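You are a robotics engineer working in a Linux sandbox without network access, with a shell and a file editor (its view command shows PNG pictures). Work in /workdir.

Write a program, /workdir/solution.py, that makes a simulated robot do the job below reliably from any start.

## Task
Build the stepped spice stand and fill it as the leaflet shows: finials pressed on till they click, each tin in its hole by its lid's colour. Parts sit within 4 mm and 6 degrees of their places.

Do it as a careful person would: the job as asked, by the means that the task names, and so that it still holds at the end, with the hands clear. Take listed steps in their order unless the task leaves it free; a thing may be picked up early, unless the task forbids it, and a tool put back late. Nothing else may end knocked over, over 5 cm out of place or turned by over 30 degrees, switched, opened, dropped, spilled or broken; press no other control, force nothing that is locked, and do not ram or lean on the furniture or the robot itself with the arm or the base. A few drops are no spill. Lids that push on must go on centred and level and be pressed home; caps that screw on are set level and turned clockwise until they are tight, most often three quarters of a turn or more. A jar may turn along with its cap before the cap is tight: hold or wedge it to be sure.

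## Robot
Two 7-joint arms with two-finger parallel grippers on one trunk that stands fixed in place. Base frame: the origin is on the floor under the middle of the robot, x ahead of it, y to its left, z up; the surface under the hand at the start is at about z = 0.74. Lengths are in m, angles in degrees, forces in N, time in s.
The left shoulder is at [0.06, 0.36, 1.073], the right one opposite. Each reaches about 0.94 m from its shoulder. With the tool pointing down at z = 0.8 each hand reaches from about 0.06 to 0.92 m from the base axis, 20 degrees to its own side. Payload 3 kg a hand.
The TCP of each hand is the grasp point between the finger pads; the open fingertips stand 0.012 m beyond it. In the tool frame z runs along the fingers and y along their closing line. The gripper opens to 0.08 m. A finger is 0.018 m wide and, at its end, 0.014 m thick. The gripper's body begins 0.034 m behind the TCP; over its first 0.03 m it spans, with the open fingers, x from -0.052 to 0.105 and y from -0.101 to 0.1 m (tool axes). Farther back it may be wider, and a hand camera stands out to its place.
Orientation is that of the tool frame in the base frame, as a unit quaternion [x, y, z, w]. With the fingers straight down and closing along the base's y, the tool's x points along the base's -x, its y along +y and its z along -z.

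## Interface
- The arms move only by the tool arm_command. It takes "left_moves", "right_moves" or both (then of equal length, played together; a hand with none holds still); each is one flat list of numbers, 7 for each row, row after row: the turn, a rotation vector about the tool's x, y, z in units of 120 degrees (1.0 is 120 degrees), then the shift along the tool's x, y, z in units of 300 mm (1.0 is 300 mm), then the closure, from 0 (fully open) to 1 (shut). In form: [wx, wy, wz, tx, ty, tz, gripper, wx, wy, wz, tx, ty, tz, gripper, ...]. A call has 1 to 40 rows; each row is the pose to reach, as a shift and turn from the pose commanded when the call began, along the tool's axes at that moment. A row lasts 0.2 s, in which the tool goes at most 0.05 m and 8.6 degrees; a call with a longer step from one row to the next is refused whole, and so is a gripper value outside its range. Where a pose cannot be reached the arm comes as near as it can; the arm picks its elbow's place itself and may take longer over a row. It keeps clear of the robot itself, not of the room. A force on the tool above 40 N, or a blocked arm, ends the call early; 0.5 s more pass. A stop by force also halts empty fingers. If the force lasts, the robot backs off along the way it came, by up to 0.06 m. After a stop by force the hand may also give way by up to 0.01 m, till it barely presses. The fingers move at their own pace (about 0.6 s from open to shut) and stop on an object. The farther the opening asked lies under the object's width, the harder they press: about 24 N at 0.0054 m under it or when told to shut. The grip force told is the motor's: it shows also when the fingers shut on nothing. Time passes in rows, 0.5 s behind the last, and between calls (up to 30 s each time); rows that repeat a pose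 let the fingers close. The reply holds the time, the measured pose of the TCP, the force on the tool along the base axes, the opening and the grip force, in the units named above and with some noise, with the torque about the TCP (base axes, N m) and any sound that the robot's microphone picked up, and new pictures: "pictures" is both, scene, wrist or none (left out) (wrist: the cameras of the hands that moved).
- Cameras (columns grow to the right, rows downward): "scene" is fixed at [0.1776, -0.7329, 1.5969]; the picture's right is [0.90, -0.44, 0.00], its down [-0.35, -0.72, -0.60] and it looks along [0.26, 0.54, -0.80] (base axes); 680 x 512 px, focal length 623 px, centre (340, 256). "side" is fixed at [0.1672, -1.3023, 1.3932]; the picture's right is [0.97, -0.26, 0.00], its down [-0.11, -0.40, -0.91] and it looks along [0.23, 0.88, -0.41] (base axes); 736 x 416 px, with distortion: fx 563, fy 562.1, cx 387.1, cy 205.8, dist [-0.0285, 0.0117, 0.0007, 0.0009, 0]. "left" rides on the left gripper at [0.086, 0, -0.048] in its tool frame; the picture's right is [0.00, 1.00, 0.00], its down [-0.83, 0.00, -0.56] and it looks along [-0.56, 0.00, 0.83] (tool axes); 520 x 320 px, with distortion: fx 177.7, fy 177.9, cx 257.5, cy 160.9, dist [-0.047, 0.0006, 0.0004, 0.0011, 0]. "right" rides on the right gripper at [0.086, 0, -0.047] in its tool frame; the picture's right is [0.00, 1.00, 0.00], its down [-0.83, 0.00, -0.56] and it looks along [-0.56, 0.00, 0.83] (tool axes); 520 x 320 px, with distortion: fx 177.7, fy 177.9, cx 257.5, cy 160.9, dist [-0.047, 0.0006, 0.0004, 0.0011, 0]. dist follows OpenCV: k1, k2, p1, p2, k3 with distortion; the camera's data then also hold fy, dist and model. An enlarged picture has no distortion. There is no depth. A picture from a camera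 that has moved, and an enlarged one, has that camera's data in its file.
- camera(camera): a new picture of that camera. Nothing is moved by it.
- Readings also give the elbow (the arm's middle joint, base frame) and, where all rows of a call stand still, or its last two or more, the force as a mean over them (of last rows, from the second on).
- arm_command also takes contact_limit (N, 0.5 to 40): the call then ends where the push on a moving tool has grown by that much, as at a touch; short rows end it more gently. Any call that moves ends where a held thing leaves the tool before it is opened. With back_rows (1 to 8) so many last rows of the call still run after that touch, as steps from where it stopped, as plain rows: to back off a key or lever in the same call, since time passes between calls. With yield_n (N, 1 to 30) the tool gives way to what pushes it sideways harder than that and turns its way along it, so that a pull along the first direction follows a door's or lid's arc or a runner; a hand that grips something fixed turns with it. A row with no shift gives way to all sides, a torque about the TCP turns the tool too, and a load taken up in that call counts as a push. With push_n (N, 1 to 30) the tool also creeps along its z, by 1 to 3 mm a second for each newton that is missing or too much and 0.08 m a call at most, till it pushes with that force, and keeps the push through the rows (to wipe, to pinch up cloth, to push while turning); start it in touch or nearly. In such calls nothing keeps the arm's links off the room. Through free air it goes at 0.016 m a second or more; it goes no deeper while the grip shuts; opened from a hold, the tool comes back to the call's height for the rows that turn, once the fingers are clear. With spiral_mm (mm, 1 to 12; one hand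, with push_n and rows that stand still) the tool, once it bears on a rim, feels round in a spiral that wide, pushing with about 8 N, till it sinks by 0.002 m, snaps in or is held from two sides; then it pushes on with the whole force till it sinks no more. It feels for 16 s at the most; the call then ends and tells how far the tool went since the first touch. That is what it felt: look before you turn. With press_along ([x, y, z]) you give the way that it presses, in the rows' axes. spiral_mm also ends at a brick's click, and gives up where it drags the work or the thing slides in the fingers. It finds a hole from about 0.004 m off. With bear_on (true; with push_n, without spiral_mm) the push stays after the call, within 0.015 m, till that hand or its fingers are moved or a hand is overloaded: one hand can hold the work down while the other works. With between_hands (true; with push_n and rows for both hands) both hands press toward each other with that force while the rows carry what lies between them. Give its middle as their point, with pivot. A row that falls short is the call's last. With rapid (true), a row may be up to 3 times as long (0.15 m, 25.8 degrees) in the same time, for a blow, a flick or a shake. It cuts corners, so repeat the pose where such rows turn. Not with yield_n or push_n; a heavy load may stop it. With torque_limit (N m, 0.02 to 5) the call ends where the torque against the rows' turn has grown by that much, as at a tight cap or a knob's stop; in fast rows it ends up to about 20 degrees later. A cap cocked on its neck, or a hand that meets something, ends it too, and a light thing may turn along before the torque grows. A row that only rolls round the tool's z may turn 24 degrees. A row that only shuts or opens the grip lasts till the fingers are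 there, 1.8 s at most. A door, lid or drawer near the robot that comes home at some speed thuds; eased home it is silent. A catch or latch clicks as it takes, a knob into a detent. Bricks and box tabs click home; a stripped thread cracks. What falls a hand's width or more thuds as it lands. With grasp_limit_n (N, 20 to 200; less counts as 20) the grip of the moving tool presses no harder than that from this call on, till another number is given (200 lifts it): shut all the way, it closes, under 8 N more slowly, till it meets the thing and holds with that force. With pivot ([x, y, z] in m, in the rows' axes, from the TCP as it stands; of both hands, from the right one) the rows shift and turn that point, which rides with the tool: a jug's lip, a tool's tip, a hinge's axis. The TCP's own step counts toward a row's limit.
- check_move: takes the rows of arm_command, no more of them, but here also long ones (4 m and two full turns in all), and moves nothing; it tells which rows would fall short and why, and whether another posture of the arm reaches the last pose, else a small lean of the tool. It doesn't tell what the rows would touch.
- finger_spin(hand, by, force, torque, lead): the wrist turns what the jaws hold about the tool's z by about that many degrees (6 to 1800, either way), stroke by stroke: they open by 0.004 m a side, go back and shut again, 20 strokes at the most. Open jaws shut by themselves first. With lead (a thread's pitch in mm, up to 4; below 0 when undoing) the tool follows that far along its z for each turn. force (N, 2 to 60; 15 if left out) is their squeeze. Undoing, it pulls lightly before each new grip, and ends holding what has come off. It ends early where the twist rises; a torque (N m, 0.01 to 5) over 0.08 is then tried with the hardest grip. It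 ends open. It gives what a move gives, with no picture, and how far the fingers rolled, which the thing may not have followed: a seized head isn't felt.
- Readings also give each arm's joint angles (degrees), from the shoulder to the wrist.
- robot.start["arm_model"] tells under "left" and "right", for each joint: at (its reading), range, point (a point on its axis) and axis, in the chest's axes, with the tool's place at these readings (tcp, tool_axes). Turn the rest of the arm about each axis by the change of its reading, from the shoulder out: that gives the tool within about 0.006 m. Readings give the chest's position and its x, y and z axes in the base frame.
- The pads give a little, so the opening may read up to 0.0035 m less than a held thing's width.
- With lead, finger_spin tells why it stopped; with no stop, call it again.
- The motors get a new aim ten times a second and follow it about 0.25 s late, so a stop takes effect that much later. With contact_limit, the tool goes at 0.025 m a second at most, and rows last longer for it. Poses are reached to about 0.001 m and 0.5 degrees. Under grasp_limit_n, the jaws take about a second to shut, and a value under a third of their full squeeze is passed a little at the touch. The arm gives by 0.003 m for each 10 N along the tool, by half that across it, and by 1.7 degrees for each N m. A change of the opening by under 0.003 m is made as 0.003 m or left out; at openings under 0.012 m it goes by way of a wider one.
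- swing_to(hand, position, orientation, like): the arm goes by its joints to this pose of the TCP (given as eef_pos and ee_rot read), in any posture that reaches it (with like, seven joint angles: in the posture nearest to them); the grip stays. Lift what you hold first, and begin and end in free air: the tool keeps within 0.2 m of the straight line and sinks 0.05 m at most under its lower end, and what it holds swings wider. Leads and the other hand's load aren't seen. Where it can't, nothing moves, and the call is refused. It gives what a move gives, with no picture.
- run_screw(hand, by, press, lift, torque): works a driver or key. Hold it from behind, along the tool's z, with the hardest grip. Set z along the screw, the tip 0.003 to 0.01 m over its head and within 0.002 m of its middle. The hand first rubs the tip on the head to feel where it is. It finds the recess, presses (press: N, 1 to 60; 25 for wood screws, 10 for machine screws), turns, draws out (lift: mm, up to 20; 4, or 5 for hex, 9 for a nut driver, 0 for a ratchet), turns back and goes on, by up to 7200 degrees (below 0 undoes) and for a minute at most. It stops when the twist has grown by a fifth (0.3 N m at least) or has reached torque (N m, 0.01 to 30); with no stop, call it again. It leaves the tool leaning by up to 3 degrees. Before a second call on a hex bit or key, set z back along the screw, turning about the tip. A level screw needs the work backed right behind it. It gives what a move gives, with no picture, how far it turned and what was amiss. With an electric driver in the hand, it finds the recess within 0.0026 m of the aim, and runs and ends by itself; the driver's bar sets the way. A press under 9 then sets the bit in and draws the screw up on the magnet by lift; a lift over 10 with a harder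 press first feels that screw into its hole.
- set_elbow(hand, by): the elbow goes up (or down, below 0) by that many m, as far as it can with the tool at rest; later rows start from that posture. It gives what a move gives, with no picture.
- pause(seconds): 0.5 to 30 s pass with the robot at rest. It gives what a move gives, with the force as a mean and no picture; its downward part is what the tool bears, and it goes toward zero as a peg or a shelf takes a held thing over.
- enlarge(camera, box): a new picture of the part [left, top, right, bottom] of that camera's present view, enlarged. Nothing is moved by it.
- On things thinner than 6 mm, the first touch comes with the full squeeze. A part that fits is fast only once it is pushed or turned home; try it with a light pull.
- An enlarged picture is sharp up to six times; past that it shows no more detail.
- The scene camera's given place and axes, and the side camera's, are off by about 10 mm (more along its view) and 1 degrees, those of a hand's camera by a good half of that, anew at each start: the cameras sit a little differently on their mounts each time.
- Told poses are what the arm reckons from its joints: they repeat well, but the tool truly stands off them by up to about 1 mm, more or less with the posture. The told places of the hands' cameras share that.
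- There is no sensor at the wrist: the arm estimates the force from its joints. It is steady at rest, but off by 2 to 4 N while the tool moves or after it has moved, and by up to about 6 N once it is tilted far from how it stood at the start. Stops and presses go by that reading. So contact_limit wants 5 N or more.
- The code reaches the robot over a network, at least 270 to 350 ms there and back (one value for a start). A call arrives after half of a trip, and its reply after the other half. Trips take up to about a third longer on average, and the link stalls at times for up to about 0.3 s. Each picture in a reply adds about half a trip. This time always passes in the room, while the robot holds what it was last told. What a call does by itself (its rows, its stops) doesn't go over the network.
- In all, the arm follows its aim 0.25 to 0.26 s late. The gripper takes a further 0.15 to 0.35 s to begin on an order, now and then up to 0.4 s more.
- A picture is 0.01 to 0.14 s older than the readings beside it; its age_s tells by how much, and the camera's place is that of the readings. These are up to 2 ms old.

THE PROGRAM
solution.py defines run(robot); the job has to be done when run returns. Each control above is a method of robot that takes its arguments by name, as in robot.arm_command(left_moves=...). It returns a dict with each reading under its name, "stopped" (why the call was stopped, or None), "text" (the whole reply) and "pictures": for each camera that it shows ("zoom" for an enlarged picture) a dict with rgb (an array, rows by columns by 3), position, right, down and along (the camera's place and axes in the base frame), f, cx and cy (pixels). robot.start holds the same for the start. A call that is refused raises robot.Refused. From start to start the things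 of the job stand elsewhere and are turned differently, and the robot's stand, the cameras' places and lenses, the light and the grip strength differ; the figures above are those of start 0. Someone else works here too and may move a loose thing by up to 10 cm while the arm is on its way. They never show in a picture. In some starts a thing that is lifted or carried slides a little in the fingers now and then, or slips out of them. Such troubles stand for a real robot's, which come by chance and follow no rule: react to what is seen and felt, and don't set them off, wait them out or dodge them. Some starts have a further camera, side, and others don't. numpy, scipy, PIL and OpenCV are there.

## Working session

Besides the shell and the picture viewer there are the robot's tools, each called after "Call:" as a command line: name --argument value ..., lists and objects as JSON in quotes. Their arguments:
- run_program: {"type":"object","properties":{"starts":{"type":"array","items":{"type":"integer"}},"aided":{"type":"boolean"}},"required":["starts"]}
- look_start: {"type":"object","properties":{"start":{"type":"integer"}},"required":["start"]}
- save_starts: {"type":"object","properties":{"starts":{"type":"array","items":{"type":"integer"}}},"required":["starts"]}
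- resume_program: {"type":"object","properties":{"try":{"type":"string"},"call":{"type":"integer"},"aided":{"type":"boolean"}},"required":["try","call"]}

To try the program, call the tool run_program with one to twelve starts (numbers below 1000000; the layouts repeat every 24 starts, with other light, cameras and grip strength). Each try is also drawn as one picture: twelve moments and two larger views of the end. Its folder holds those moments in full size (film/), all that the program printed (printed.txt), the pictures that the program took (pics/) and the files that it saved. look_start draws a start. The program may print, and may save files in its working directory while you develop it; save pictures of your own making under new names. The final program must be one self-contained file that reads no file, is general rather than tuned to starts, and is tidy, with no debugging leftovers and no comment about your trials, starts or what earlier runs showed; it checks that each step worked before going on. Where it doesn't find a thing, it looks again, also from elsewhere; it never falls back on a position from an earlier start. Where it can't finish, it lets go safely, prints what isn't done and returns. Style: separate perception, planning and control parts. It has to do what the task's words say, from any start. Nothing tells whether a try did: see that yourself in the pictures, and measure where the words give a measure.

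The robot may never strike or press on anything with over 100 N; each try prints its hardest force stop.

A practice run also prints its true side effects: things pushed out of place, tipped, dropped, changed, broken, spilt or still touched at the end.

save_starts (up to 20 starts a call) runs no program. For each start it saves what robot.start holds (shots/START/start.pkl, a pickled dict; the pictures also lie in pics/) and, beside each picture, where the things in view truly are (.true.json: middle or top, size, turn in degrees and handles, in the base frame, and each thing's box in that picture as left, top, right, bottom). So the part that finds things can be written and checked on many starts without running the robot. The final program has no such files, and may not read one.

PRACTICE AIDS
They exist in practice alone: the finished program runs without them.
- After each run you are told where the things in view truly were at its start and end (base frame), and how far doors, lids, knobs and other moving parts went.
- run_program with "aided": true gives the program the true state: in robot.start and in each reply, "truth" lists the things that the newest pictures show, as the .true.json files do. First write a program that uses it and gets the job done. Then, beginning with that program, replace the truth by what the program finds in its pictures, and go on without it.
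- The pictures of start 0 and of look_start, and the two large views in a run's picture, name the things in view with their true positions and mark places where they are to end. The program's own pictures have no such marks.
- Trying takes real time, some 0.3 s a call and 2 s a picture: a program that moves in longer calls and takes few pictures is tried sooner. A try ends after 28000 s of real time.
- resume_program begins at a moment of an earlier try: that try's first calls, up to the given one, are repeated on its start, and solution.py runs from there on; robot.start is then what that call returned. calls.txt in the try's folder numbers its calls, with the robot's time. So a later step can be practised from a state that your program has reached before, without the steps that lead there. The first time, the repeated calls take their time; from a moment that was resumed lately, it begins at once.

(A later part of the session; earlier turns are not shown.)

```bash
cd /workdir/dev; cat src/60_job.py
```

```text
# ======================================================================================
# The job
# ======================================================================================

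def patch(middle, half_x, half_y, height=0.0):
    """Points that span a piece of the table."""
    return np.asarray(middle) + np.array(list(product((-half_x, 0, half_x), (-half_y, 0, half_y), (0, height))))


def close_ups(things, margin):
    """Sets of points for pictures of things of one shape: one set or, if they are long, one for each end."""
    shape = things[0].shape
    low, high = shape.low - margin, shape.high + margin
    spans = [(low[1], -0.04), (0.04, high[1])] if high[1] > 0.1 else [(low[1], high[1])]
    boxes = [list(product((low[0], high[0]), span, (low[2], high[2]))) for span in spans]
    return [np.vstack([transform(thing.pose, box) for thing in things]) for box in boxes]


class Job:
    ATTEMPTS = 8

    def __init__(self, robot):
        self.scene, self.seats = Scene(), []
        self.hands = {name: Hand(robot, name) for name in ("right", "left")}
        self.arms = [hand.arm for hand in self.hands.values()]
        self.out, self.tried = set(self.hands), []

    @property
    def plinth(self):
        return self.scene.stand[0]

    # ---------------------------------------------------------------- moving

    def hand_for(self, point):
        """The hand on a point's side; near the middle, the one that is at work."""
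        return max(self.hands.values(),
                   key=lambda hand: bool(hand.load) + hand.arm.side * point[1] + 0.2 * (hand.name in self.out))

    def call_out(self, hand):
        """Let a hand have the table to itself."""
        for other in self.hands.values():
            if other is not hand:
                self.park(other)
        self.out.add(hand.name)

    def go(self, hand, pose):
        """Take a hand to a pose, clear of all known things and with the other hand out of the way."""
        self.call_out(hand)
        self.move(hand, pose)

    def move(self, hand, pose):
        apart = [hand.load.thing] if hand.load else []
        opening = max(hand.opening, hand.FULL_OPENING * (1 - hand.closure))
        hand.travel(Clearance(self.scene, *apart).route(hand.arm, hand.pose, pose, opening, hand.load))

    def park(self, hand):
        if hand.name in self.out:
            self.move(hand, hand.arm.parked)
            self.out.remove(hand.name)

    def look_from(self, hand, camera, heading, tilt, *patches):
        self.go(hand, hand.stance_to_see(np.asarray(camera), heading, tilt))
        return [hand.look(points) for points in patches]

    # ---------------------------------------------------------------- looking round

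    def find_plinth(self):
        hand = self.hands["right"]
        for x, y in ((0.42, -0.12), (0.5, 0.1), (0.5, -0.3), (0.32, 0.0)):
            middle = np.array([x + 0.1, y, MAT_Z])
            views = self.look_from(hand, (x, y, 1.22), 0, 18, patch(middle, 0.28, 0.42))
            self.scene.find(PLINTH, TopView(views, middle[:2], (0.28, 0.35)), blur=6 * MM)
            if self.scene.things:
                self.scene.stand = self.scene.things[:1]
                return views
        raise Trouble("no plinth in sight")

    def circle_plinth(self, hand):
        """Views of the plinth from all round and from far to the hand's side, to calibrate its camera by."""
        middle, side, views = place_of(self.plinth.pose), hand.arm.side, []
        for heading, tilt, slant in ((20, 10, 15), (-50, 28, 0), (-110, 0, 28), (-170, 22, 8)):
            camera = middle + 0.29 * (UP - np.tan(np.radians(slant)) * turn(z=side * heading)[:3, 0])
            views += self.look_from(hand, camera, side * heading, tilt, patch(middle + (0.02, 0, 0), 0.1, 0.17, 0.02))
        for y in (0.15, 0.37):
            patches = [patch(middle + (x, side * (0.1 + y / 2), 0), 0.14, 0.22, 0.08) for x in (-0.02, 0.2)]
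            views += self.look_from(hand, middle + (0.02, side * y, 0.38), 0, 18, *patches)
        return views

    def calibrate(self, hand, views, spread):
        """Find the camera's true mount and its colour cast, and which way round the plinth stands."""
        fit([Group([self.plinth], spread)], views, [], 12 * MM, hand.eye)
        _, plinth = self.scene.weigh(self.plinth, views, MM)
        self.plinth.pose = plinth.pose
        if credit(self.plinth, views, []) < LIKELY:
            raise Trouble(f"the {hand.name} camera doesn't show the plinth clearly")
        hand.eye.cast = colour_cast(self.plinth, views)

    def survey(self):
        """Find all things, calibrate both cameras and read the leaflet."""
        scene, right, left = self.scene, self.hands["right"], self.hands["left"]
        views = self.find_plinth()
        views += self.circle_plinth(right)
        self.calibrate(right, views, (15, 15, 0.3, 0.05, 0.05, 3))
        self.read_order(right)
        views += self.circle_plinth(left)
        self.calibrate(left, [view for view in views if view.eye is left.eye], (0.5, 0.5, 0.1, 0.05, 0.05, 0.3))
        middle, half = self.plinth.middle[:2] + (0.08, -0.04), (0.3, 0.56)
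        scene.mat = find_mat(views, middle, half)
        high = [view for view in views if place_of(view.pose)[2] > 1.1]
        top = TopView(high, middle, half, scene.loose(LEAFLET))
        self.find_missing(high, top)
        for hand in self.hands.values():
            groups = [Group([thing], scene.looseness(thing)) for thing in scene.things]
            fit(groups, [view for view in views if view.eye is hand.eye], [], 1.5 * MM, hand.eye)
        scene.review(top)

    def read_order(self, hand):
        """Find the leaflet behind the plinth and take the places of the tins from it."""
        middle, views = place_of(self.plinth.pose), []
        for y in (-0.16, -0.03, -0.3, 0.12):
            behind = patch(middle + (0.35, y, 0), 0.07, 0.24, 0.08)
            views += self.look_from(hand, middle + (0.12, y, 0.36), 0, 8, behind)
            if len(views) > 1:
                self.scene.find(LEAFLET, TopView(views, middle[:2] + (0.35, -0.1), (0.12, 0.42)))
            for leaflet in self.scene.loose(LEAFLET):
                if colours := read_leaflet(leaflet, views):
                    self.seats = stand_seats(colours)
                    return
        raise Trouble("the leaflet can't be read")

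    def find_missing(self, views, top):
        for shape in self.scene.KIT:
            self.scene.find(shape, top)
        self.scene.name_tins(views)

    def inspect(self, spot):
        """Look at the things round a point from three sides, and bring the scene up to date there."""
        hand, middle, views = self.hand_for(spot), np.array([*spot[:2], MAT_Z]), []
        for x, y in ((-0.1, -0.09), (0.02, 0.0), (-0.1, 0.09)):
            views += self.look_from(hand, middle + (x, y, 0.38), 0, 18, patch(middle, 0.17, 0.2, 0.06))
        top = TopView(views, middle[:2], (0.19, 0.22), [hand.load.thing] if hand.load else [])
        self.scene.review(top)
        self.find_missing(views, top)
        return views

    def search(self, near):
        """Look round a point, and then all over the table for as long as a part is missing."""
        self.inspect(near)
        zones = [place_of(self.plinth.pose) + (x, y, 0) for x in (-0.03, 0.22) for y in (-0.5, -0.24, 0.02, 0.28, 0.5)]
        for zone in sorted(zones, key=lambda zone: norm(zone[:2] - near[:2])):
            if any(map(self.scene.missing, self.scene.PARTS)):
                self.inspect(zone)

    # ---------------------------------------------------------------- handling

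    def take(self, plan):
        """Look at a thing from close by, and grip it."""
        hand, thing, grip = self.hands[plan.arm.name], plan.thing, plan.grip
        self.tried.append((plan.arm, grip))
        back = max(0.0, thing.corners[:, 2].max() - plan.take[2, 3]) + 30 * MM
        hand.closure = 1 - grip.wide / hand.FULL_OPENING
        self.go(hand, backed_off(plan.take, thing, back))
        held_as, place = inverse(thing.pose) @ plan.take, thing.middle
        views = [hand.look(points) for points in close_ups([thing], 22 * MM)]
        if self.scene.settle(thing, views, 3 * MM) < LIKELY:
            self.scene.things.remove(thing)
            raise Trouble(f"the {thing.name} isn't where it was", place)
        if thing.shape is TIN and not self.scene.confirm_colour(thing, views):
            raise Trouble(f"the tin has a {thing.colour} lid", place)
        tool = thing.pose @ held_as
        if hand.creep([backed_off(tool, thing, back - 8 * MM), tool], 5 * MM, 10)["stopped"]:
            if pose_gap(hand.pose, tool)[0] > 4 * MM:
                if grip.leans:
                    plan.arm.shunned.append(plan.take)
                raise Trouble(f"the fingers met something on their way to the {thing.name}", place)
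            tool = hand.pose
        if not hand.grip(Load(thing, inverse(tool) @ thing.pose, grip.width, thing.pose)):
            hand.set_opening(grip.wide)
            raise Trouble(f"the fingers missed the {thing.name}", place)
        return hand

    def sight(self, hand, seat, blur):
        """Measure in the same pictures how the hand holds its part and where the stand is."""
        thing, scene = hand.load.thing, self.scene
        guides = [guide.thing for guide, _ in seat.guides]
        goal = Thing(thing.shape, nearest_alike(seat.goal(self.plinth), thing.shape, thing.pose))
        views = [hand.look(points) for points in close_ups([thing, goal], 20 * MM)]
        if scene.fit_held(thing, views[-1].tool, views, blur) < 0.45:
            raise Trouble(f"the {thing.name} isn't in the fingers as it was", thing.middle)
        hand.load.pose = inverse(views[-1].tool) @ thing.pose
        fit([Group(scene.stand, (2, 2, 0.3, 0.05, 0.05, 0.5))], views, scene.things, blur)
        if guides:
            fit([Group([guide], (0.5, 0.5, 0.1, 0.2, 0.2, 0.2)) for guide in guides], views, scene.things, 0.7 * MM)
        support, count = edge_support(scene.stand, views, scene.things)
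        if support < 0.4 and count > 30:
            raise Trouble("the stand isn't where it was", self.plinth.middle)

    def insert(self, hand, seat, leave):
        """Line the held part up over its place and lower it home, feeling for the hole if it misses."""
        def tool_at(height):
            goal = nearest_alike(seat.goal(self.plinth), seat.shape, leave @ hand.load.pose)
            return shift(z=height) @ goal @ inverse(hand.load.pose)

        def height():
            return hand.load.thing.pose[2, 3] - seat.goal(self.plinth)[2, 3]

        rest = (leave @ hand.load.pose)[2, 3] - seat.goal(self.plinth)[2, 3]
        rest = rest if rest > 1.5 * MM and seat.fall else 0.0
        overview = 90 * MM if seat.shape is RISER else seat.entry + 25 * MM
        self.go(hand, tool_at(overview))
        for _ in range(3):
            self.sight(hand, seat, 3 * MM)
            hand.travel([tool_at(seat.entry + 5 * MM)], 15 * MM)
            self.sight(hand, seat, MM)
            end = tool_at(rest or -5 * MM)
            hand.creep([tool_at(seat.entry + 2 * MM), end], 2.5 * MM, 7)
            if height() > rest + 4 * MM:
                hand.feel_in()
                if rest + 4 * MM < height() < seat.entry - 3 * MM:
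                    hand.creep([shift(z=end[2, 3] - hand.pose[2, 3]) @ hand.pose], 2.5 * MM, 10)
            if height() < rest + 4 * MM:
                return
            hand.travel([shift(z=overview - height()) @ hand.pose], 15 * MM)
        raise Trouble(f"the {seat.name} doesn't go into its place", hand.load.thing.middle)

    def press(self, hand, finial):
        """Press a finial that stands on its pin with the shut fingertips, till it clicks."""
        hand.closure = 1.0
        tips = shift(z=FINIAL_HEIGHT * MM + FINGERTIPS) @ FINGERS_DOWN
        _, touch = best_stance(Clearance(self.scene, finial), hand.arm, frame(place_of(finial.pose)), FINIAL, tips, 0.0)
        for force in (20, 30):
            self.go(hand, shift(z=12 * MM) @ touch)
            hand.set_opening(0.0)
            hand.creep([shift(z=-22 * MM) @ touch], 1.5 * MM, force)
            if hand.clicked:
                break
        hand.closure = 0.7
        hand.travel([shift(z=20 * MM) @ touch], 15 * MM)

    def set_down(self, hand, leave):
        """Lower the held thing till it stands, let go of it, and check that it stays."""
        self.go(hand, shift(z=20 * MM) @ leave)
        hand.creep([shift(z=-10 * MM) @ leave], 2.5 * MM, 7)
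        load = self.let_go(hand)
        views = [hand.look(points) for points in close_ups([load.thing], 22 * MM)]
        if self.scene.settle(load.thing, views, 3 * MM) < LIKELY and hand.grip(replace(load, clings=True)):
            raise Trouble(f"the {load.thing.name} came along on a finger", load.thing.middle)

    def let_go(self, hand):
        """Open the fingers a little and lift them clear. Returns what they held."""
        load, hand.load = hand.load, None
        hand.set_opening(load.width + 2 * RELEASE_GAP)
        rise = max(0.0, load.thing.corners[:, 2].max() - hand.pose[2, 3]) + 35 * MM
        clear = backed_off(hand.aim.pose, load.thing, rise)
        if load.clings:  # strip it off the finger, against what it stands on
            hand.creep([shift(z=-16 * MM) @ hand.aim.pose], 2 * MM, 20)
        hand.travel([clear], 15 * MM)
        return load

    def roll(self, plan):
        """Roll a thing away from what it lies against, and look where it has come to rest."""
        hand = self.hands[plan.arm.name]
        hand.closure = 1.0
        self.go(hand, shift(z=20 * MM) @ plan.take)
        hand.set_opening(0.0)
        hand.creep([shift(z=-6 * MM) @ plan.take], 1.5 * MM, 5)
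        stroke = plan.leave @ inverse(plan.take)
        hand.follow(hand.arm.way(hand.aim.pose, stroke @ hand.aim.pose, 4 * MM, 2), push_n=5)
        hand.travel([shift(z=40 * MM) @ plan.leave], 10 * MM)
        self.search(plan.thing.middle)

    def seated(self, hand, seat, thing):
        """Check from above that a part sits in its place."""
        scene = self.scene
        thing.pose = nearest_alike(seat.goal(self.plinth), seat.shape, thing.pose)
        views = [hand.look(points) for points in close_ups([thing], 22 * MM)]
        groups = [Group(scene.stand, (1, 1, 0.3, 0.05, 0.05, 0.3)), Group([thing], (1, 1, 0.7, 0.5, 0.5, 0.5))]
        fit(groups, views, scene.things, 1.5 * MM)
        return credit(thing, views, scene.things) > 0.45 and seat.holds(thing, self.plinth)

    # ---------------------------------------------------------------- the steps

    def qualms(self, arm, grip):
        """What speaks against an arm and a grip: that the arm is parked, or that they were tried for this seat."""
        parked = arm.name not in self.out
        return parked + sum(0.3 + 0.4 * (used is grip) for by, used in self.tried if by is arm)

    def planner(self, thing):
        return Planner(self.scene, self.arms, thing, self.qualms)

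    def rehearse(self, plan):
        """Have the robot check a plan's moves. If they would fall short, the arm shuns the stance that is to blame."""
        hand, corners = self.hands[plan.arm.name], []
        self.call_out(hand)
        for stance in (plan.take, plan.leave):
            corners += [shift(z=rise * MM) @ stance for rise in (80, 0, 80)]
            if not hand.reaches(corners + [hand.arm.at_ease]):
                hand.arm.shunned.append(stance)
                return False
        return True

    def best_plan(self, things, kind):
        """The best plan of a kind for any of the things, among those that the arms can carry out."""
        planners = [self.planner(thing) for thing in things]
        for _ in range(10):
            plan = cheapest(map(kind, planners))
            if plan is None or self.rehearse(plan):
                return plan
        return None

    def candidates(self, seat):
        return list(filter(seat.suits, self.scene.loose(seat.shape)))

    def next_to_move(self, seat):
        """The parts that suit a seat or, before them, one that has fallen into it, onto them or onto the stand."""
        candidates, goal = self.candidates(seat), Thing(seat.shape, seat.goal(self.plinth))
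        fallen = [thing for thing in self.scene.loose(*self.scene.PARTS)
                  if any(map(thing.lies_over, [goal, *candidates] + [self.plinth] * seat.suits(thing)))]
        return sorted(fallen, key=seat.suits)[:1] or candidates

    def rearrange(self, things):
        """Make one of some like things easier to take: move it, roll it clear, or move a tin that hems it in."""
        seat = next(seat for seat in self.seats if seat.suits(things[0]) and seat.thing is None)
        if plan := self.best_plan(things, lambda planner: planner.detour(seat)):
            self.set_down(self.take(plan), plan.leave)
        elif plan := self.best_plan(things, Planner.roll):
            self.roll(plan)
        elif plan := self.best_plan(self.tins_hemming(things[0]), Planner.aside):
            self.unseat(plan.thing)
            self.set_down(self.take(plan), plan.leave)
        else:
            raise Trouble(f"no way to take the {things[0].name}", things[0].middle)

    def tins_hemming(self, thing):
        return list(filter(self.planner(thing).hemmed_in_by, [tin for tin in self.scene.things if tin.shape is TIN]))

    def unseat(self, thing):
        """Count a thing as loose again."""
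        for seat in self.seats:
            if seat.thing is thing:
                seat.thing = None
                self.scene.stand.remove(thing)

    def plan_for(self, seat):
        """A transfer of a loose part straight to its seat; if there is none yet, things are rearranged first."""
        for _ in range(4):
            if things := self.next_to_move(seat):
                if seat.suits(things[0]) and (plan := self.best_plan(things, lambda planner: planner.to_seat(seat))):
                    return plan
                self.rearrange(things)
        raise Trouble(f"no way to bring the {seat.name} to its place", self.plinth.middle)

    def carry_to(self, seat):
        """Bring a loose part to its seat. Returns the hand and the part."""
        plan = self.plan_for(seat)
        hand = self.take(plan)
        hand.clicked = False
        for _ in range(2):
            self.insert(hand, seat, plan.leave)
            load = self.let_go(hand)
            if self.seated(hand, seat, plan.thing):
                return hand, plan.thing
            if not hand.grip(replace(load, clings=True)):  # it may have come along on a finger
                break
        raise Trouble(f"the {seat.name} doesn't sit in its place", plan.thing.middle)

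    def bring(self, seat):
        there = [thing for thing in self.candidates(seat) if seat.holds(thing, self.plinth)]
        hand, thing = (self.hand_for(there[0].middle), there[0]) if there else self.carry_to(seat)
        if seat.shape is FINIAL and (there or not hand.clicked):
            self.press(hand, thing)
            if not self.seated(hand, seat, thing):
                raise Trouble(f"the {seat.name} came off its pin", thing.middle)
            if not hand.clicked:
                print(f"{seat.name}: pressed hard, but no click was heard")
        seat.thing = thing
        self.scene.stand.append(thing)

    def put_away(self, hand):
        """Set the held thing on a free spot or, if there is none, where it was taken from."""
        load, planner = hand.load, self.planner(hand.load.thing)
        hold, opening = inverse(load.pose), load.width + 2 * RELEASE_GAP
        stances = (best_stance(planner.clearance, hand.arm, spot, load.thing.shape, hold, opening)
                   for spot in planner.free_spots(0))
        self.set_down(hand, next((tool for cost, tool in stances if cost < np.inf), load.origin @ hold))

    def empty_hands(self):
        """Put away what a hand still holds, and forget where a thing is that has slipped out."""
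        for hand in self.hands.values():
            if hand.load and hand.opening < hand.load.width - 6 * MM:
                self.scene.things.remove(hand.load.thing)
                hand.load = None
            if hand.load:
                self.put_away(hand)

    def fill(self, seat):
        """Bring a part to its seat; after any trouble, empty the hands, look round and begin again."""
        self.tried, place = [], None
        for arm in self.arms:
            arm.shunned.clear()
        for _ in range(self.ATTEMPTS):
            try:
                self.empty_hands()
                if place is not None:
                    self.search(place)
                if not self.candidates(seat):
                    self.search(self.plinth.middle)
                if self.candidates(seat):
                    self.bring(seat)
                return
            except Trouble as trouble:
                print(f"{seat.name}: {trouble}")
                place = trouble.place

    def check_tins(self):
        """Look at the stand once more, and count the seats as empty that don't show their tins."""
        scene, views = self.scene, self.inspect(self.plinth.middle)
        for seat in self.seats:
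            if seat.shape is TIN and (tin := seat.thing):
                if scene.settle(tin, views, 1.5 * MM) < LIKELY or not seat.holds(tin, self.plinth):
                    print(f"{seat.name}: not seen in its hole")
                    self.unseat(tin)
                    scene.things.remove(tin)

    def build(self):
        """Take the steps in the leaflet's order. Only a part that carries others ends the job if it fails."""
        self.survey()
        if any(map(self.scene.missing, self.scene.PARTS)):
            self.search(self.plinth.middle + (0.05, 0.3, 0))
        for _ in range(3):
            for seat in self.seats:
                if seat.thing is None:
                    self.fill(seat)
                if seat.thing is None and seat.shape not in (FINIAL, TIN):
                    return
            self.check_tins()
            if all(seat.thing for seat in self.seats):
                return

    def withdraw(self):
        """Let go of everything and take both hands away from the stand."""
        for _ in range(self.ATTEMPTS):
            try:
                self.empty_hands()
                for hand in self.hands.values():
                    self.park(hand)
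                return
            except Trouble as trouble:
                print(f"while withdrawing: {trouble}")

    def run(self):
        try:
            self.build()
        except Trouble as trouble:
            print(f"giving up: {trouble}")
        self.withdraw()
        undone = [seat.name for seat in self.seats if seat.thing is None] if self.seats else ["the whole stand"]
        print("not done: " + ", ".join(undone) if undone else "the stand is built and filled")


def run(robot):
    Job(robot).run()
```

```bash
cd /workdir/dev; cat src/40_planning.py
```

```text
# ======================================================================================
# Planning: the stand's places, grips, clearance and routes
# ======================================================================================

@dataclass(eq=False)
class Seat:
    """A part's place in the stand.

    entry: how far above that place the part meets its guide; fall: how far above it the part may be let go;
    guides: the seats whose parts guide it, each with the point where; thing: the part, once it sits there.
    """
    name: str
    shape: Shape
    point: tuple
    entry: float
    fall: float = 0.0
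    guides: tuple = ()
    colour: str = ""
    thing: Thing = None

    @property
    def pose(self):
        return frame(np.array(self.point) * MM)

    def goal(self, plinth):
        """Where the part has to go, by the poses in which its guides truly stand."""
        if not self.guides or any(seat.thing is None for seat, _ in self.guides):
            return plinth.pose @ self.pose
        planned = np.array([point for _, point in self.guides]) * MM
        found = np.array([transform(inverse(plinth.pose) @ seat.facing(plinth) @ inverse(seat.pose), point)
                          for (seat, _), point in zip(self.guides, planned)])
        skew = wrap(bearing(found[-1] - found[0]) - bearing(planned[-1] - planned[0]))
        return plinth.pose @ self.pose @ shift(*(found - planned).mean(axis=0)[:2]) @ turn(z=skew)

    def suits(self, thing):
        return thing.shape is self.shape and thing.colour == self.colour

    def holds(self, thing, plinth):
        """Whether a part sits here. A tin may seem farther off, as it is either in its hole or far from it."""
        goal = self.goal(plinth)
        distance, angle = pose_gap(nearest_alike(thing.pose, self.shape, goal), goal)
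        return distance < (6 if self.shape is TIN else 3) * MM and angle < 4

    def facing(self, plinth):
        """The seated part's pose, of all that look alike the one that faces as the plinth does."""
        return nearest_alike(self.thing.pose, self.shape, plinth.pose)


def nearest_alike(pose, shape, model):
    """`pose`, turned about its own z as near to `model` as the shape's symmetry allows."""
    twist = heading_of(inverse(pose) @ model)
    return pose @ turn(z=twist - wrap(twist, shape.period) if shape.period else twist)


def stand_seats(colours):
    """All places in the leaflet's order; `colours` are the lids' of the back row and then of the front row."""
    ends = {"left": SLOT_Y, "right": -SLOT_Y}
    rows = {"front": (-ROW_X, SLOT_FLOOR + LOW_STEP), "back": (ROW_X, SLOT_FLOOR + HIGH_STEP)}
    floors = {"front": PLINTH_TOP, "back": PLINTH_TOP + RISER_HEIGHT}
    slot_depth, pin_left = (PLINTH_TOP - SLOT_FLOOR) * MM, (SIDE_PIN - RAIL_HEIGHT) * MM
    sides = {end: Seat(f"{end} side", SIDE, (0, y, SLOT_FLOOR), slot_depth) for end, y in ends.items()}
    riser = Seat("riser", RISER, (ROW_X, 0, PLINTH_TOP), RISER_PIN * MM)
    rails, finials, tins = {}, [], []
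    for row, (x, z) in rows.items():
        pins = {end: (sides[end], (x, y, z + SIDE_PIN)) for end, y in ends.items()}
        rails[row] = Seat(f"{row} rail", RAIL, (x, 0, z), SIDE_PIN * MM, 6 * MM, tuple(pins.values()))
        finials += [Seat(f"{row} {end} finial", FINIAL, (x, y, z + RAIL_HEIGHT), pin_left, guides=(pins[end],))
                    for end, y in ends.items()]
    for (row, y), colour in zip(product(("back", "front"), HOLE_YS), colours):
        x, z = rows[row]
        hole, depth = (rails[row], (x, y, z + RAIL_HEIGHT)), (z + RAIL_HEIGHT - floors[row]) * MM
        tins.append(Seat(f"{colour} tin", TIN, (x, y, floors[row]), depth, 12 * MM, (hole,), colour))
    return [*sides.values(), riser, *rails.values(), *finials, *tins]


@dataclass(eq=False)
class Grip:
    """The tool's pose in a thing's frame, the width between the pads, and how wide they open to come and go."""
    pose: np.ndarray
    width: float
    wide: float
    cost: float

    @property
    def leans(self):
        return lean_of(self.pose @ FINGERS_DOWN) > 1

    @classmethod
    def at(cls, point, heading, width, gap, cost=0.0, tilt=0.0, roll=0.0):
        pose = frame(np.array(point) * MM) @ turn(x=roll) @ tool_pose((0, 0, 0), heading, tilt)
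        return cls(pose, width * MM, (width + 2 * gap) * MM, cost)


BOTH = (1, -1)
GRIPS = {
    SIDE: [
        # from above, by the high step's faces or by its ends
        Grip.at((12, 0, 66), 0, 16, 6), Grip.at((12, 0, 66), 180, 16, 6, 1),
        *(Grip.at((31, 0, 66), 90 * way, 62, 6, 3) for way in BOTH),
        # at a slant, to stand it up when it lies
        *(Grip.at((31, -10 * way, 58), 90 * way, 62, 6, 2, -45) for way in BOTH),
        # across the high or the low step, to shift it as it lies
        *(Grip.at((31, -6 * way, 54), 90 * way * flip, 62, 6, 2, -90 * flip) for way in BOTH for flip in BOTH),
        *(Grip.at((x, -6 * way, 21), heading, 42, 6, 3, 0, 90 * way)
          for x in (-13, -49) for way in BOTH for heading in (0, 180)),
    ],
    RISER: [
        # across its middle or, when it has fallen, wherever there is room
        Grip.at((0, 0, 23), 90, 56, 7),
        *(Grip.at((0, y, 29), 90, 56, 6, 2 + abs(y) / 15, tilt)
          for y in (-60, -30, 0, 30, 60) for tilt in (-35, -10, 10, 35)),
    ],
    # through two of its holes
    RAIL: [Grip.at((0, y, 14.2), 0, 66, 6, abs(y) / 25) for y in (0, -51, 51)],
    FINIAL: [
        # by its ball: from above, at a slant, or as it lies
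        Grip.at((0, 0, FINIAL_BALL + 3), 0, 18.9, 6), Grip.at((-6.5, 0, FINIAL_BALL + 3), 0, 18.9, 6, 2, -45),
        *(Grip.at((0, 0, FINIAL_BALL + 4), 0, 18.9, 6, 3, tilt) for tilt in (-25, 30)),
        *(Grip.at((-4 * flip, 0, FINIAL_BALL), 0, 18.9, 5, 2, -90 * flip) for flip in BOTH),
    ],
    TIN: [
        # from above, at a slant to stand it up, or as it lies
        *(Grip.at((0, 0, z), 0, 36.6, 6, cost) for z, cost in ((59, 0), (68, 0.3), (77, 0.8))),
        *(Grip.at((x, 0, 65), 0, 36.6, 6, 2 - x / 9, -45) for x in (0, -9)),
        *(Grip.at((-6.5 * flip, 0, z), 0, 36.6, 5, 2 + abs(z - 40) / 30, -90 * flip)
          for z in (40, 14, 66, 4, 76) for flip in BOTH),
    ],
}
RELEASE_GAP = 3 * MM

# The axis about which a thing rolls and the length of the stroke. The riser tips from its narrow side onto its face.
ROLLS = {TIN: ((0, 0, 1), 32 * MM), FINIAL: ((0, 0, 1), 32 * MM), RISER: ((0, 1, 0), 48 * MM)}


class Arm:
    """What one arm can reach, and how its wrist winds on the way. It keeps away from the poses in `shunned`."""

    def __init__(self, name, chest):
        side = 1 if name == "left" else -1
        self.name, self.side, self.shoulder = name, side, np.array(chest) + (0.06, 0.36 * side, 0)
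        self.at_ease, self.parked = tool_pose((0.45, 0.3 * side, 1.14), 0), tool_pose((0.36, 0.56 * side, 1.08), 0)
        self.shunned = []

    def stretch(self, pose):
        """How far the wrist stands from the shoulder."""
        wrist = place_of(pose) - WRIST_BACK * pose[:3, 2] - self.shoulder
        along = wrist @ pose[:3, 2]
        return np.hypot(np.sqrt(wrist @ wrist - along ** 2) - WRIST_ASIDE, along)

    def forearm(self, pose):
        """The forearm's end as it lies if the elbow stands straight up; the true one may be some 3 cm off."""
        fingers = pose[:3, 2]
        behind = place_of(pose) - WRIST_BACK * fingers - self.shoulder
        back = -unit(behind * (1, 1, 0))
        for _ in range(3):
            wrist = behind + WRIST_ASIDE * unit(back - (back @ fingers) * fingers)
            span = norm(wrist)
            corner = (FOREARM_LENGTH ** 2 + span ** 2 - UPPER_ARM_LENGTH ** 2) / (2 * FOREARM_LENGTH * span)
            slope = np.arccos(np.clip(corner, -1, 1)) - np.arcsin(wrist[2] / span) + np.radians(FOREARM_KINK)
            back = np.sin(slope) * UP - np.cos(slope) * unit(wrist * (1, 1, 0))
        axis = self.side * unit(np.cross(back, fingers))
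        return Thing(FOREARM, frame(self.shoulder + wrist, np.column_stack([back, np.cross(axis, back), axis])))

    def winding(self, pose):
        """How far the last joint stands from the middle of its range."""
        return wrap(heading_of(pose @ FINGERS_DOWN) - bearing(place_of(pose) - self.shoulder) + 45 * self.side)

    def effort(self, pose):
        """How awkward a pose is; infinite if it is out of reach. A leaning wrist takes over some of the winding."""
        lean = angle_between(pose[:3, 2], -UP)
        if lean > 52 or any(np.less(pose_gap(pose, other), (0.04, 25)).all() for other in self.shunned):
            return np.inf
        winding, far, near = abs(self.winding(pose)), self.stretch(pose), self.stretch(shift(z=45 * MM) @ pose)
        if far > 0.70 or near < 0.18 or winding > 140 + 0.6 * lean:
            return np.inf
        return (winding / 130) ** 2 + max(0.0, far - 0.66, 0.217 - near) / 0.02 + 8 * abs(pose[2, 1])

    def way(self, start, end, stride, twist):
        """Poses from start to end in steps no longer than these, never through the stop of the last joint."""
        def numbers(pose):
            heading = self.winding(pose) + bearing(place_of(pose) - self.shoulder) - 45 * self.side
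            return np.r_[place_of(pose), turn_vector(swing(UP, -pose[:3, 2]))[:2], heading]

        a, b = numbers(start), numbers(end)
        lean = np.radians(max(norm(a[3:5]), norm(b[3:5])))
        angle = norm((b - a)[3:]) * np.sqrt(1 + np.sin(lean / 2))  # leaning and turning add up
        count = 1 + int(max(norm((b - a)[:3]) / stride, angle / twist))
        return [frame(n[:3]) @ turn(n[3], n[4]) @ turn(z=n[5]) @ FINGERS_DOWN for n in np.linspace(a, b, count + 1)[1:]]


class Clearance:
    """How far a hand, and what it carries, stays from the things and the ground."""

    SAG = 12 * MM  # room under a load, in case it slides in the fingers
    AMPLE = 80 * MM  # room round the forearm, whose place is known only roughly
    OVER_STAND = (0.1, 0.185)  # half the area in which a round thing, if it fell, would bounce off the stand

    def __init__(self, scene, *apart):
        clouds = (thing.surface for thing in scene.others(*apart))
        self.scene, self.clouds = scene, [(cloud, cloud.min(axis=0), cloud.max(axis=0)) for cloud in clouds]

    def from_things(self, body, within=13 * MM):
        corners = transform(body.pose, body.shape.box_corners)
        low, high = corners.min(axis=0) - within, corners.max(axis=0) + within
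        clouds = [cloud[cloud[:, 2] > low[2]] for cloud, start, end in self.clouds
                  if (start < high).all() and (end > low).all()]
        local = transform(inverse(body.pose), np.vstack([np.empty((0, 3))] + clouds))
        near = local[((local > body.shape.low - within) & (local < body.shape.high + within)).all(axis=1)]
        return body.shape.distance(near).min(initial=within)

    def from_ground(self, body):
        corners = transform(body.pose, body.shape.box_corners)
        on_mat = self.scene.inside_mat(corners) > -5 * MM if self.scene.mat else True
        return (corners[:, 2] - np.where(on_mat, MAT_Z, TABLE_Z)).min()

    def from_forearm(self, arm, tool):
        """Room round the forearm, up to what is ample. Only with a leaning hand does it come down among the things."""
        return self.from_things(arm.forearm(tool), self.AMPLE) if lean_of(tool @ FINGERS_DOWN) > 10 else self.AMPLE

    def cost(self, arm, tool, opening):
        """What speaks against the hand standing there; infinite if it can't."""
        hand, effort = gripper(tool, opening), arm.effort(tool)
        if effort == np.inf or self.from_ground(hand) < -MM or (gap := self.from_things(hand)) < 1.2 * MM:
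            return np.inf
        room = self.from_forearm(arm, tool) / self.AMPLE
        return effort + 3 * max(0.0, 1 - gap / (8 * MM)) ** 2 + 6 * (1 - room) ** 2 if room > 0.5 else np.inf

    def bypass(self, arm, start, end):
        """Stops on a way round the stand and at it from behind, if that keeps a load from over the stand for longer."""
        def risk(stops):
            above = (abs(np.linspace(stops[:-1], stops[1:], 30)) < self.OVER_STAND).all(axis=-1).mean(axis=0)
            return norm(np.diff(stops, axis=0)) @ (1 + 4 * above)

        plinth, straight = self.scene.stand[0].pose, arm.way(start, end, 15 * MM, 8)
        a, b = transform(inverse(plinth), [place_of(start), place_of(end)])[:, :2]
        x, y = np.add(self.OVER_STAND, 30 * MM)
        stops = np.array(min([a, b], [a, (x, b[1]), b], [a, (x, np.clip(a[1], -y, y)), (x, b[1]), b], key=risk))
        along, height = np.cumsum(norm(np.diff(stops, axis=0))), min(start[2, 3], end[2, 3])
        turns = [straight[int(len(straight) * done / along[-1])][:3, :3] for done in along[:len(stops) - 2]]
        poses = [frame((*transform(plinth, (*stop, 0))[:2], height), axes) for stop, axes in zip(stops[1:], turns)]
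        return poses if all(arm.effort(shift(z=0.97 - height) @ pose) < 3 for pose in poses) else []

    def route(self, arm, start, end, opening, load=None):
        """Corners of a way from start to end: up, across at the lowest height that is free, and down."""
        def blocked(tool):
            bodies = [gripper(tool, opening)]
            if load:
                bodies += [Thing(load.thing.shape, shift(z=-sag) @ tool @ load.pose) for sag in (0, self.SAG)]
            gap = min(min(self.from_things(body), self.from_ground(body)) for body in bodies)
            return gap < 12 * MM or self.from_forearm(arm, tool) < 0.7 * self.AMPLE

        stops = self.bypass(arm, start, end) if load and load.thing.shape.period == 0 else []
        if not stops and not any(map(blocked, [start] + arm.way(start, end, 15 * MM, 8))):
            return [end]
        height, corners = min(start[2, 3], end[2, 3]), []
        for leg in pairwise([start, *stops, end]):
            for pose in [leg[0]] + arm.way(*leg, 15 * MM, 8):
                while height < 1.12 and blocked(shift(z=height - pose[2, 3]) @ pose):
                    height += 6 * MM
            corners += [shift(z=max(0.0, height - pose[2, 3])) @ pose for pose in leg]
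        return corners + [end]


def backed_off(tool, thing, distance):
    """The tool drawn back from a thing: square to its upper face or, if it is round, to the closing line."""
    axes = np.vstack([thing.pose[:3, :3].T, -thing.pose[:3, :3].T])
    way = axes[np.argmax(axes[:, 2])] if thing.shape.period else unit(UP - tool[2, 1] * tool[:3, 1])
    return shift(*distance * way) @ tool


@cache
def alike_turns(shape):
    return [turn(z=angle) for angle in range(0, 360, shape.period or 15)]


def best_stance(clearance, arm, pose, shape, hold, opening, fall=0.0):
    """The cheapest tool pose, with its cost, that holds a thing as `hold` at `pose` or at most `fall` above it."""
    tools = [pose @ spin @ hold for spin in alike_turns(shape)]
    efforts, best = [arm.effort(tool) for tool in tools], (np.inf, tools[0])
    for k, rise in product(np.argsort(efforts), np.arange(0, fall + 0.1 * MM, 2 * MM)):
        if efforts[k] + rise / (5 * MM) < best[0] - 0.05:
            tool = shift(z=rise) @ tools[k]
            best = min(best, (clearance.cost(arm, tool, opening) + rise / (5 * MM), tool), key=lambda option: option[0])
    return best


@dataclass
class Transfer:
    """How an arm takes a thing, and where its tool stands to set it down."""
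    cost: float
    arm: Arm
    thing: Thing
    grip: Grip
    take: np.ndarray
    leave: np.ndarray


def cheapest(plans):
    return min((plan for plan in plans if plan and plan.cost < np.inf), key=lambda plan: plan.cost, default=None)


class Planner:
    """Plans for one loose thing; `qualms` tells what speaks against an arm and a grip."""

    def __init__(self, scene, arms, thing, qualms, *gone):
        self.scene, self.arms, self.thing, self.qualms = scene, arms, thing, qualms
        self.clearance, self.grips = Clearance(scene, thing, *gone), GRIPS[thing.shape]
        self.leaning = [grip for grip in self.grips if grip.leans]
        # Only a finial is seated by a leaning hand: it is too low to be stood up on the mat first.
        self.seating = [grip for grip in self.grips if thing.shape is FINIAL or not grip.leans]

    def take(self, arm, grip, pose):
        return best_stance(self.clearance, arm, pose, self.thing.shape, grip.pose, grip.wide)

    def leave(self, arm, grip, pose, fall=0.0):
        return best_stance(self.clearance, arm, pose, self.thing.shape, grip.pose, grip.width + 2 * RELEASE_GAP, fall)

    def transfer(self, goals, grips, fall=0.0):
        """The best way to bring the thing to one of the goals in one of the grips, or None."""
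        best = None
        for arm, grip in product(self.arms, grips):
            base = grip.cost + self.qualms(arm, grip)
            if best is None or base < best.cost:
                cost, take = self.take(arm, grip, self.thing.pose)
                for goal in goals:
                    so_far = base + cost + arm.stretch(take) + 3 * norm(place_of(goal) - place_of(self.thing.pose))
                    if so_far < (best.cost if best else np.inf):
                        more, leave = self.leave(arm, grip, goal, fall)
                        best = cheapest([best, Transfer(so_far + more, arm, self.thing, grip, take, leave)])
        return best

    def to_seat(self, seat):
        return self.transfer([seat.goal(self.scene.stand[0])], self.seating, seat.fall)

    def detour(self, seat):
        """The best way to a free spot from which the thing can go on: standing if may be, else lying the right way."""
        def able(grips, goals, fall=0.0):
            return [(arm, grip) for arm, grip in product(self.arms, grips)
                    if any(self.leave(arm, grip, goal, fall)[0] < np.inf for goal in goals)]

        def handy(rest, ways):
            spots = (spot for spot in self.free_spots(rest) if any(self.take(*way, spot)[0] < 5 for way in ways))
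            return list(islice(spots, 25))

        onward = able(self.seating, [seat.goal(self.scene.stand[0])], seat.fall)
        standing = handy(0, onward)
        if (plan := self.transfer(standing, self.grips)) or not self.leaning:
            return plan
        onward += able(self.leaning, standing)
        lying = [rest for rest, (pose, _) in enumerate(RESTS[seat.shape]) if abs(lean_of(pose) - 90) < 5]
        return self.transfer([spot for rest in lying for spot in handy(rest, onward)], self.leaning)

    def aside(self):
        """The best way to any free spot, upright."""
        return self.transfer(self.free_spots(0), self.seating)

    def hemmed_in_by(self, other):
        """Whether the thing could be gripped if another one near it weren't there."""
        if other is self.thing or other.distance(self.thing.surface).min() > 30 * MM:
            return False
        freed = Planner(self.scene, self.arms, self.thing, self.qualms, other)
        return any(freed.take(arm, grip, self.thing.pose)[0] < np.inf for arm, grip in product(self.arms, self.grips))

    def free_spots(self, rest):
        """Poses in which the thing could rest on the mat or the plinth: many near where it is, fewer farther off."""
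        scene, shape, plinth, spots = self.scene, self.thing.shape, self.scene.stand[0], []
        points = np.vstack([other.surface[::2] for other in scene.others(self.thing)])
        floors = [(scene.mat.pose, scene.mat.shape.high[:2])] if scene.mat else []
        floors.append((plinth.pose @ shift(z=PLINTH_TOP * MM), (0.075, 0.125)))
        for floor, half in floors:
            local = transform(inverse(floor), points)
            taken = KDTree(local[local[:, 2] > 4 * MM, :2])
            grid = np.array(list(product(*(spaced(-h, h, 20 * MM) for h in half))))
            for heading in range(0, 360, 45 if rest or shape.period else 360):
                pose = turn(z=heading) @ stencil(shape, rest)[0]
                feet = grid[:, None] + transform(pose, shape.surface[::1 + len(shape.surface) // 80])[:, :2]
                free = (abs(feet) < half).all(axis=(1, 2)) & (taken.query(feet)[0].min(axis=1) > 14 * MM)
                spots += [floor @ shift(x, y) @ pose for x, y in grid[free]]
        spots.sort(key=lambda spot: norm(place_of(spot) - self.thing.middle))
        ranks = {len(spots) * k ** 2 // 90 ** 2 for k in range(90)}
        return [spot for rank, spot in enumerate(spots) if rank in ranks]

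    def roll(self):
        """The best way to roll a lying thing a little towards the free side, under the shut fingertips."""
        thing, clearance, plans = self.thing, self.clearance, []
        if thing.shape not in ROLLS or lean_of(thing.pose) < 75 or thing.lies_over(self.scene.stand[0]):
            return None
        axis, length = ROLLS[thing.shape]
        across, top = unit(np.cross(thing.pose[:3, :3] @ axis, UP)), thing.middle + thing.shape.high[0] * UP
        stroke = max((shift(*side * length * across) for side in (1, -1)),
                     key=lambda move: clearance.from_things(Thing(thing.shape, move @ thing.pose), 0.12))
        for arm, heading, tilt in product(self.arms, range(0, 360, 30), (0, -12, 12, -25, 25)):
            touch = tool_pose(top, heading, tilt) @ shift(z=-FINGERTIPS)
            cost = sum(clearance.cost(arm, tool, 0.0) for tool in (touch, stroke @ touch))
            cost += abs(tilt) / 10 + abs(touch[:3, 0] @ across)
            plans.append(Transfer(cost, arm, thing, None, touch, stroke @ touch))
        return cheapest(plans)
```

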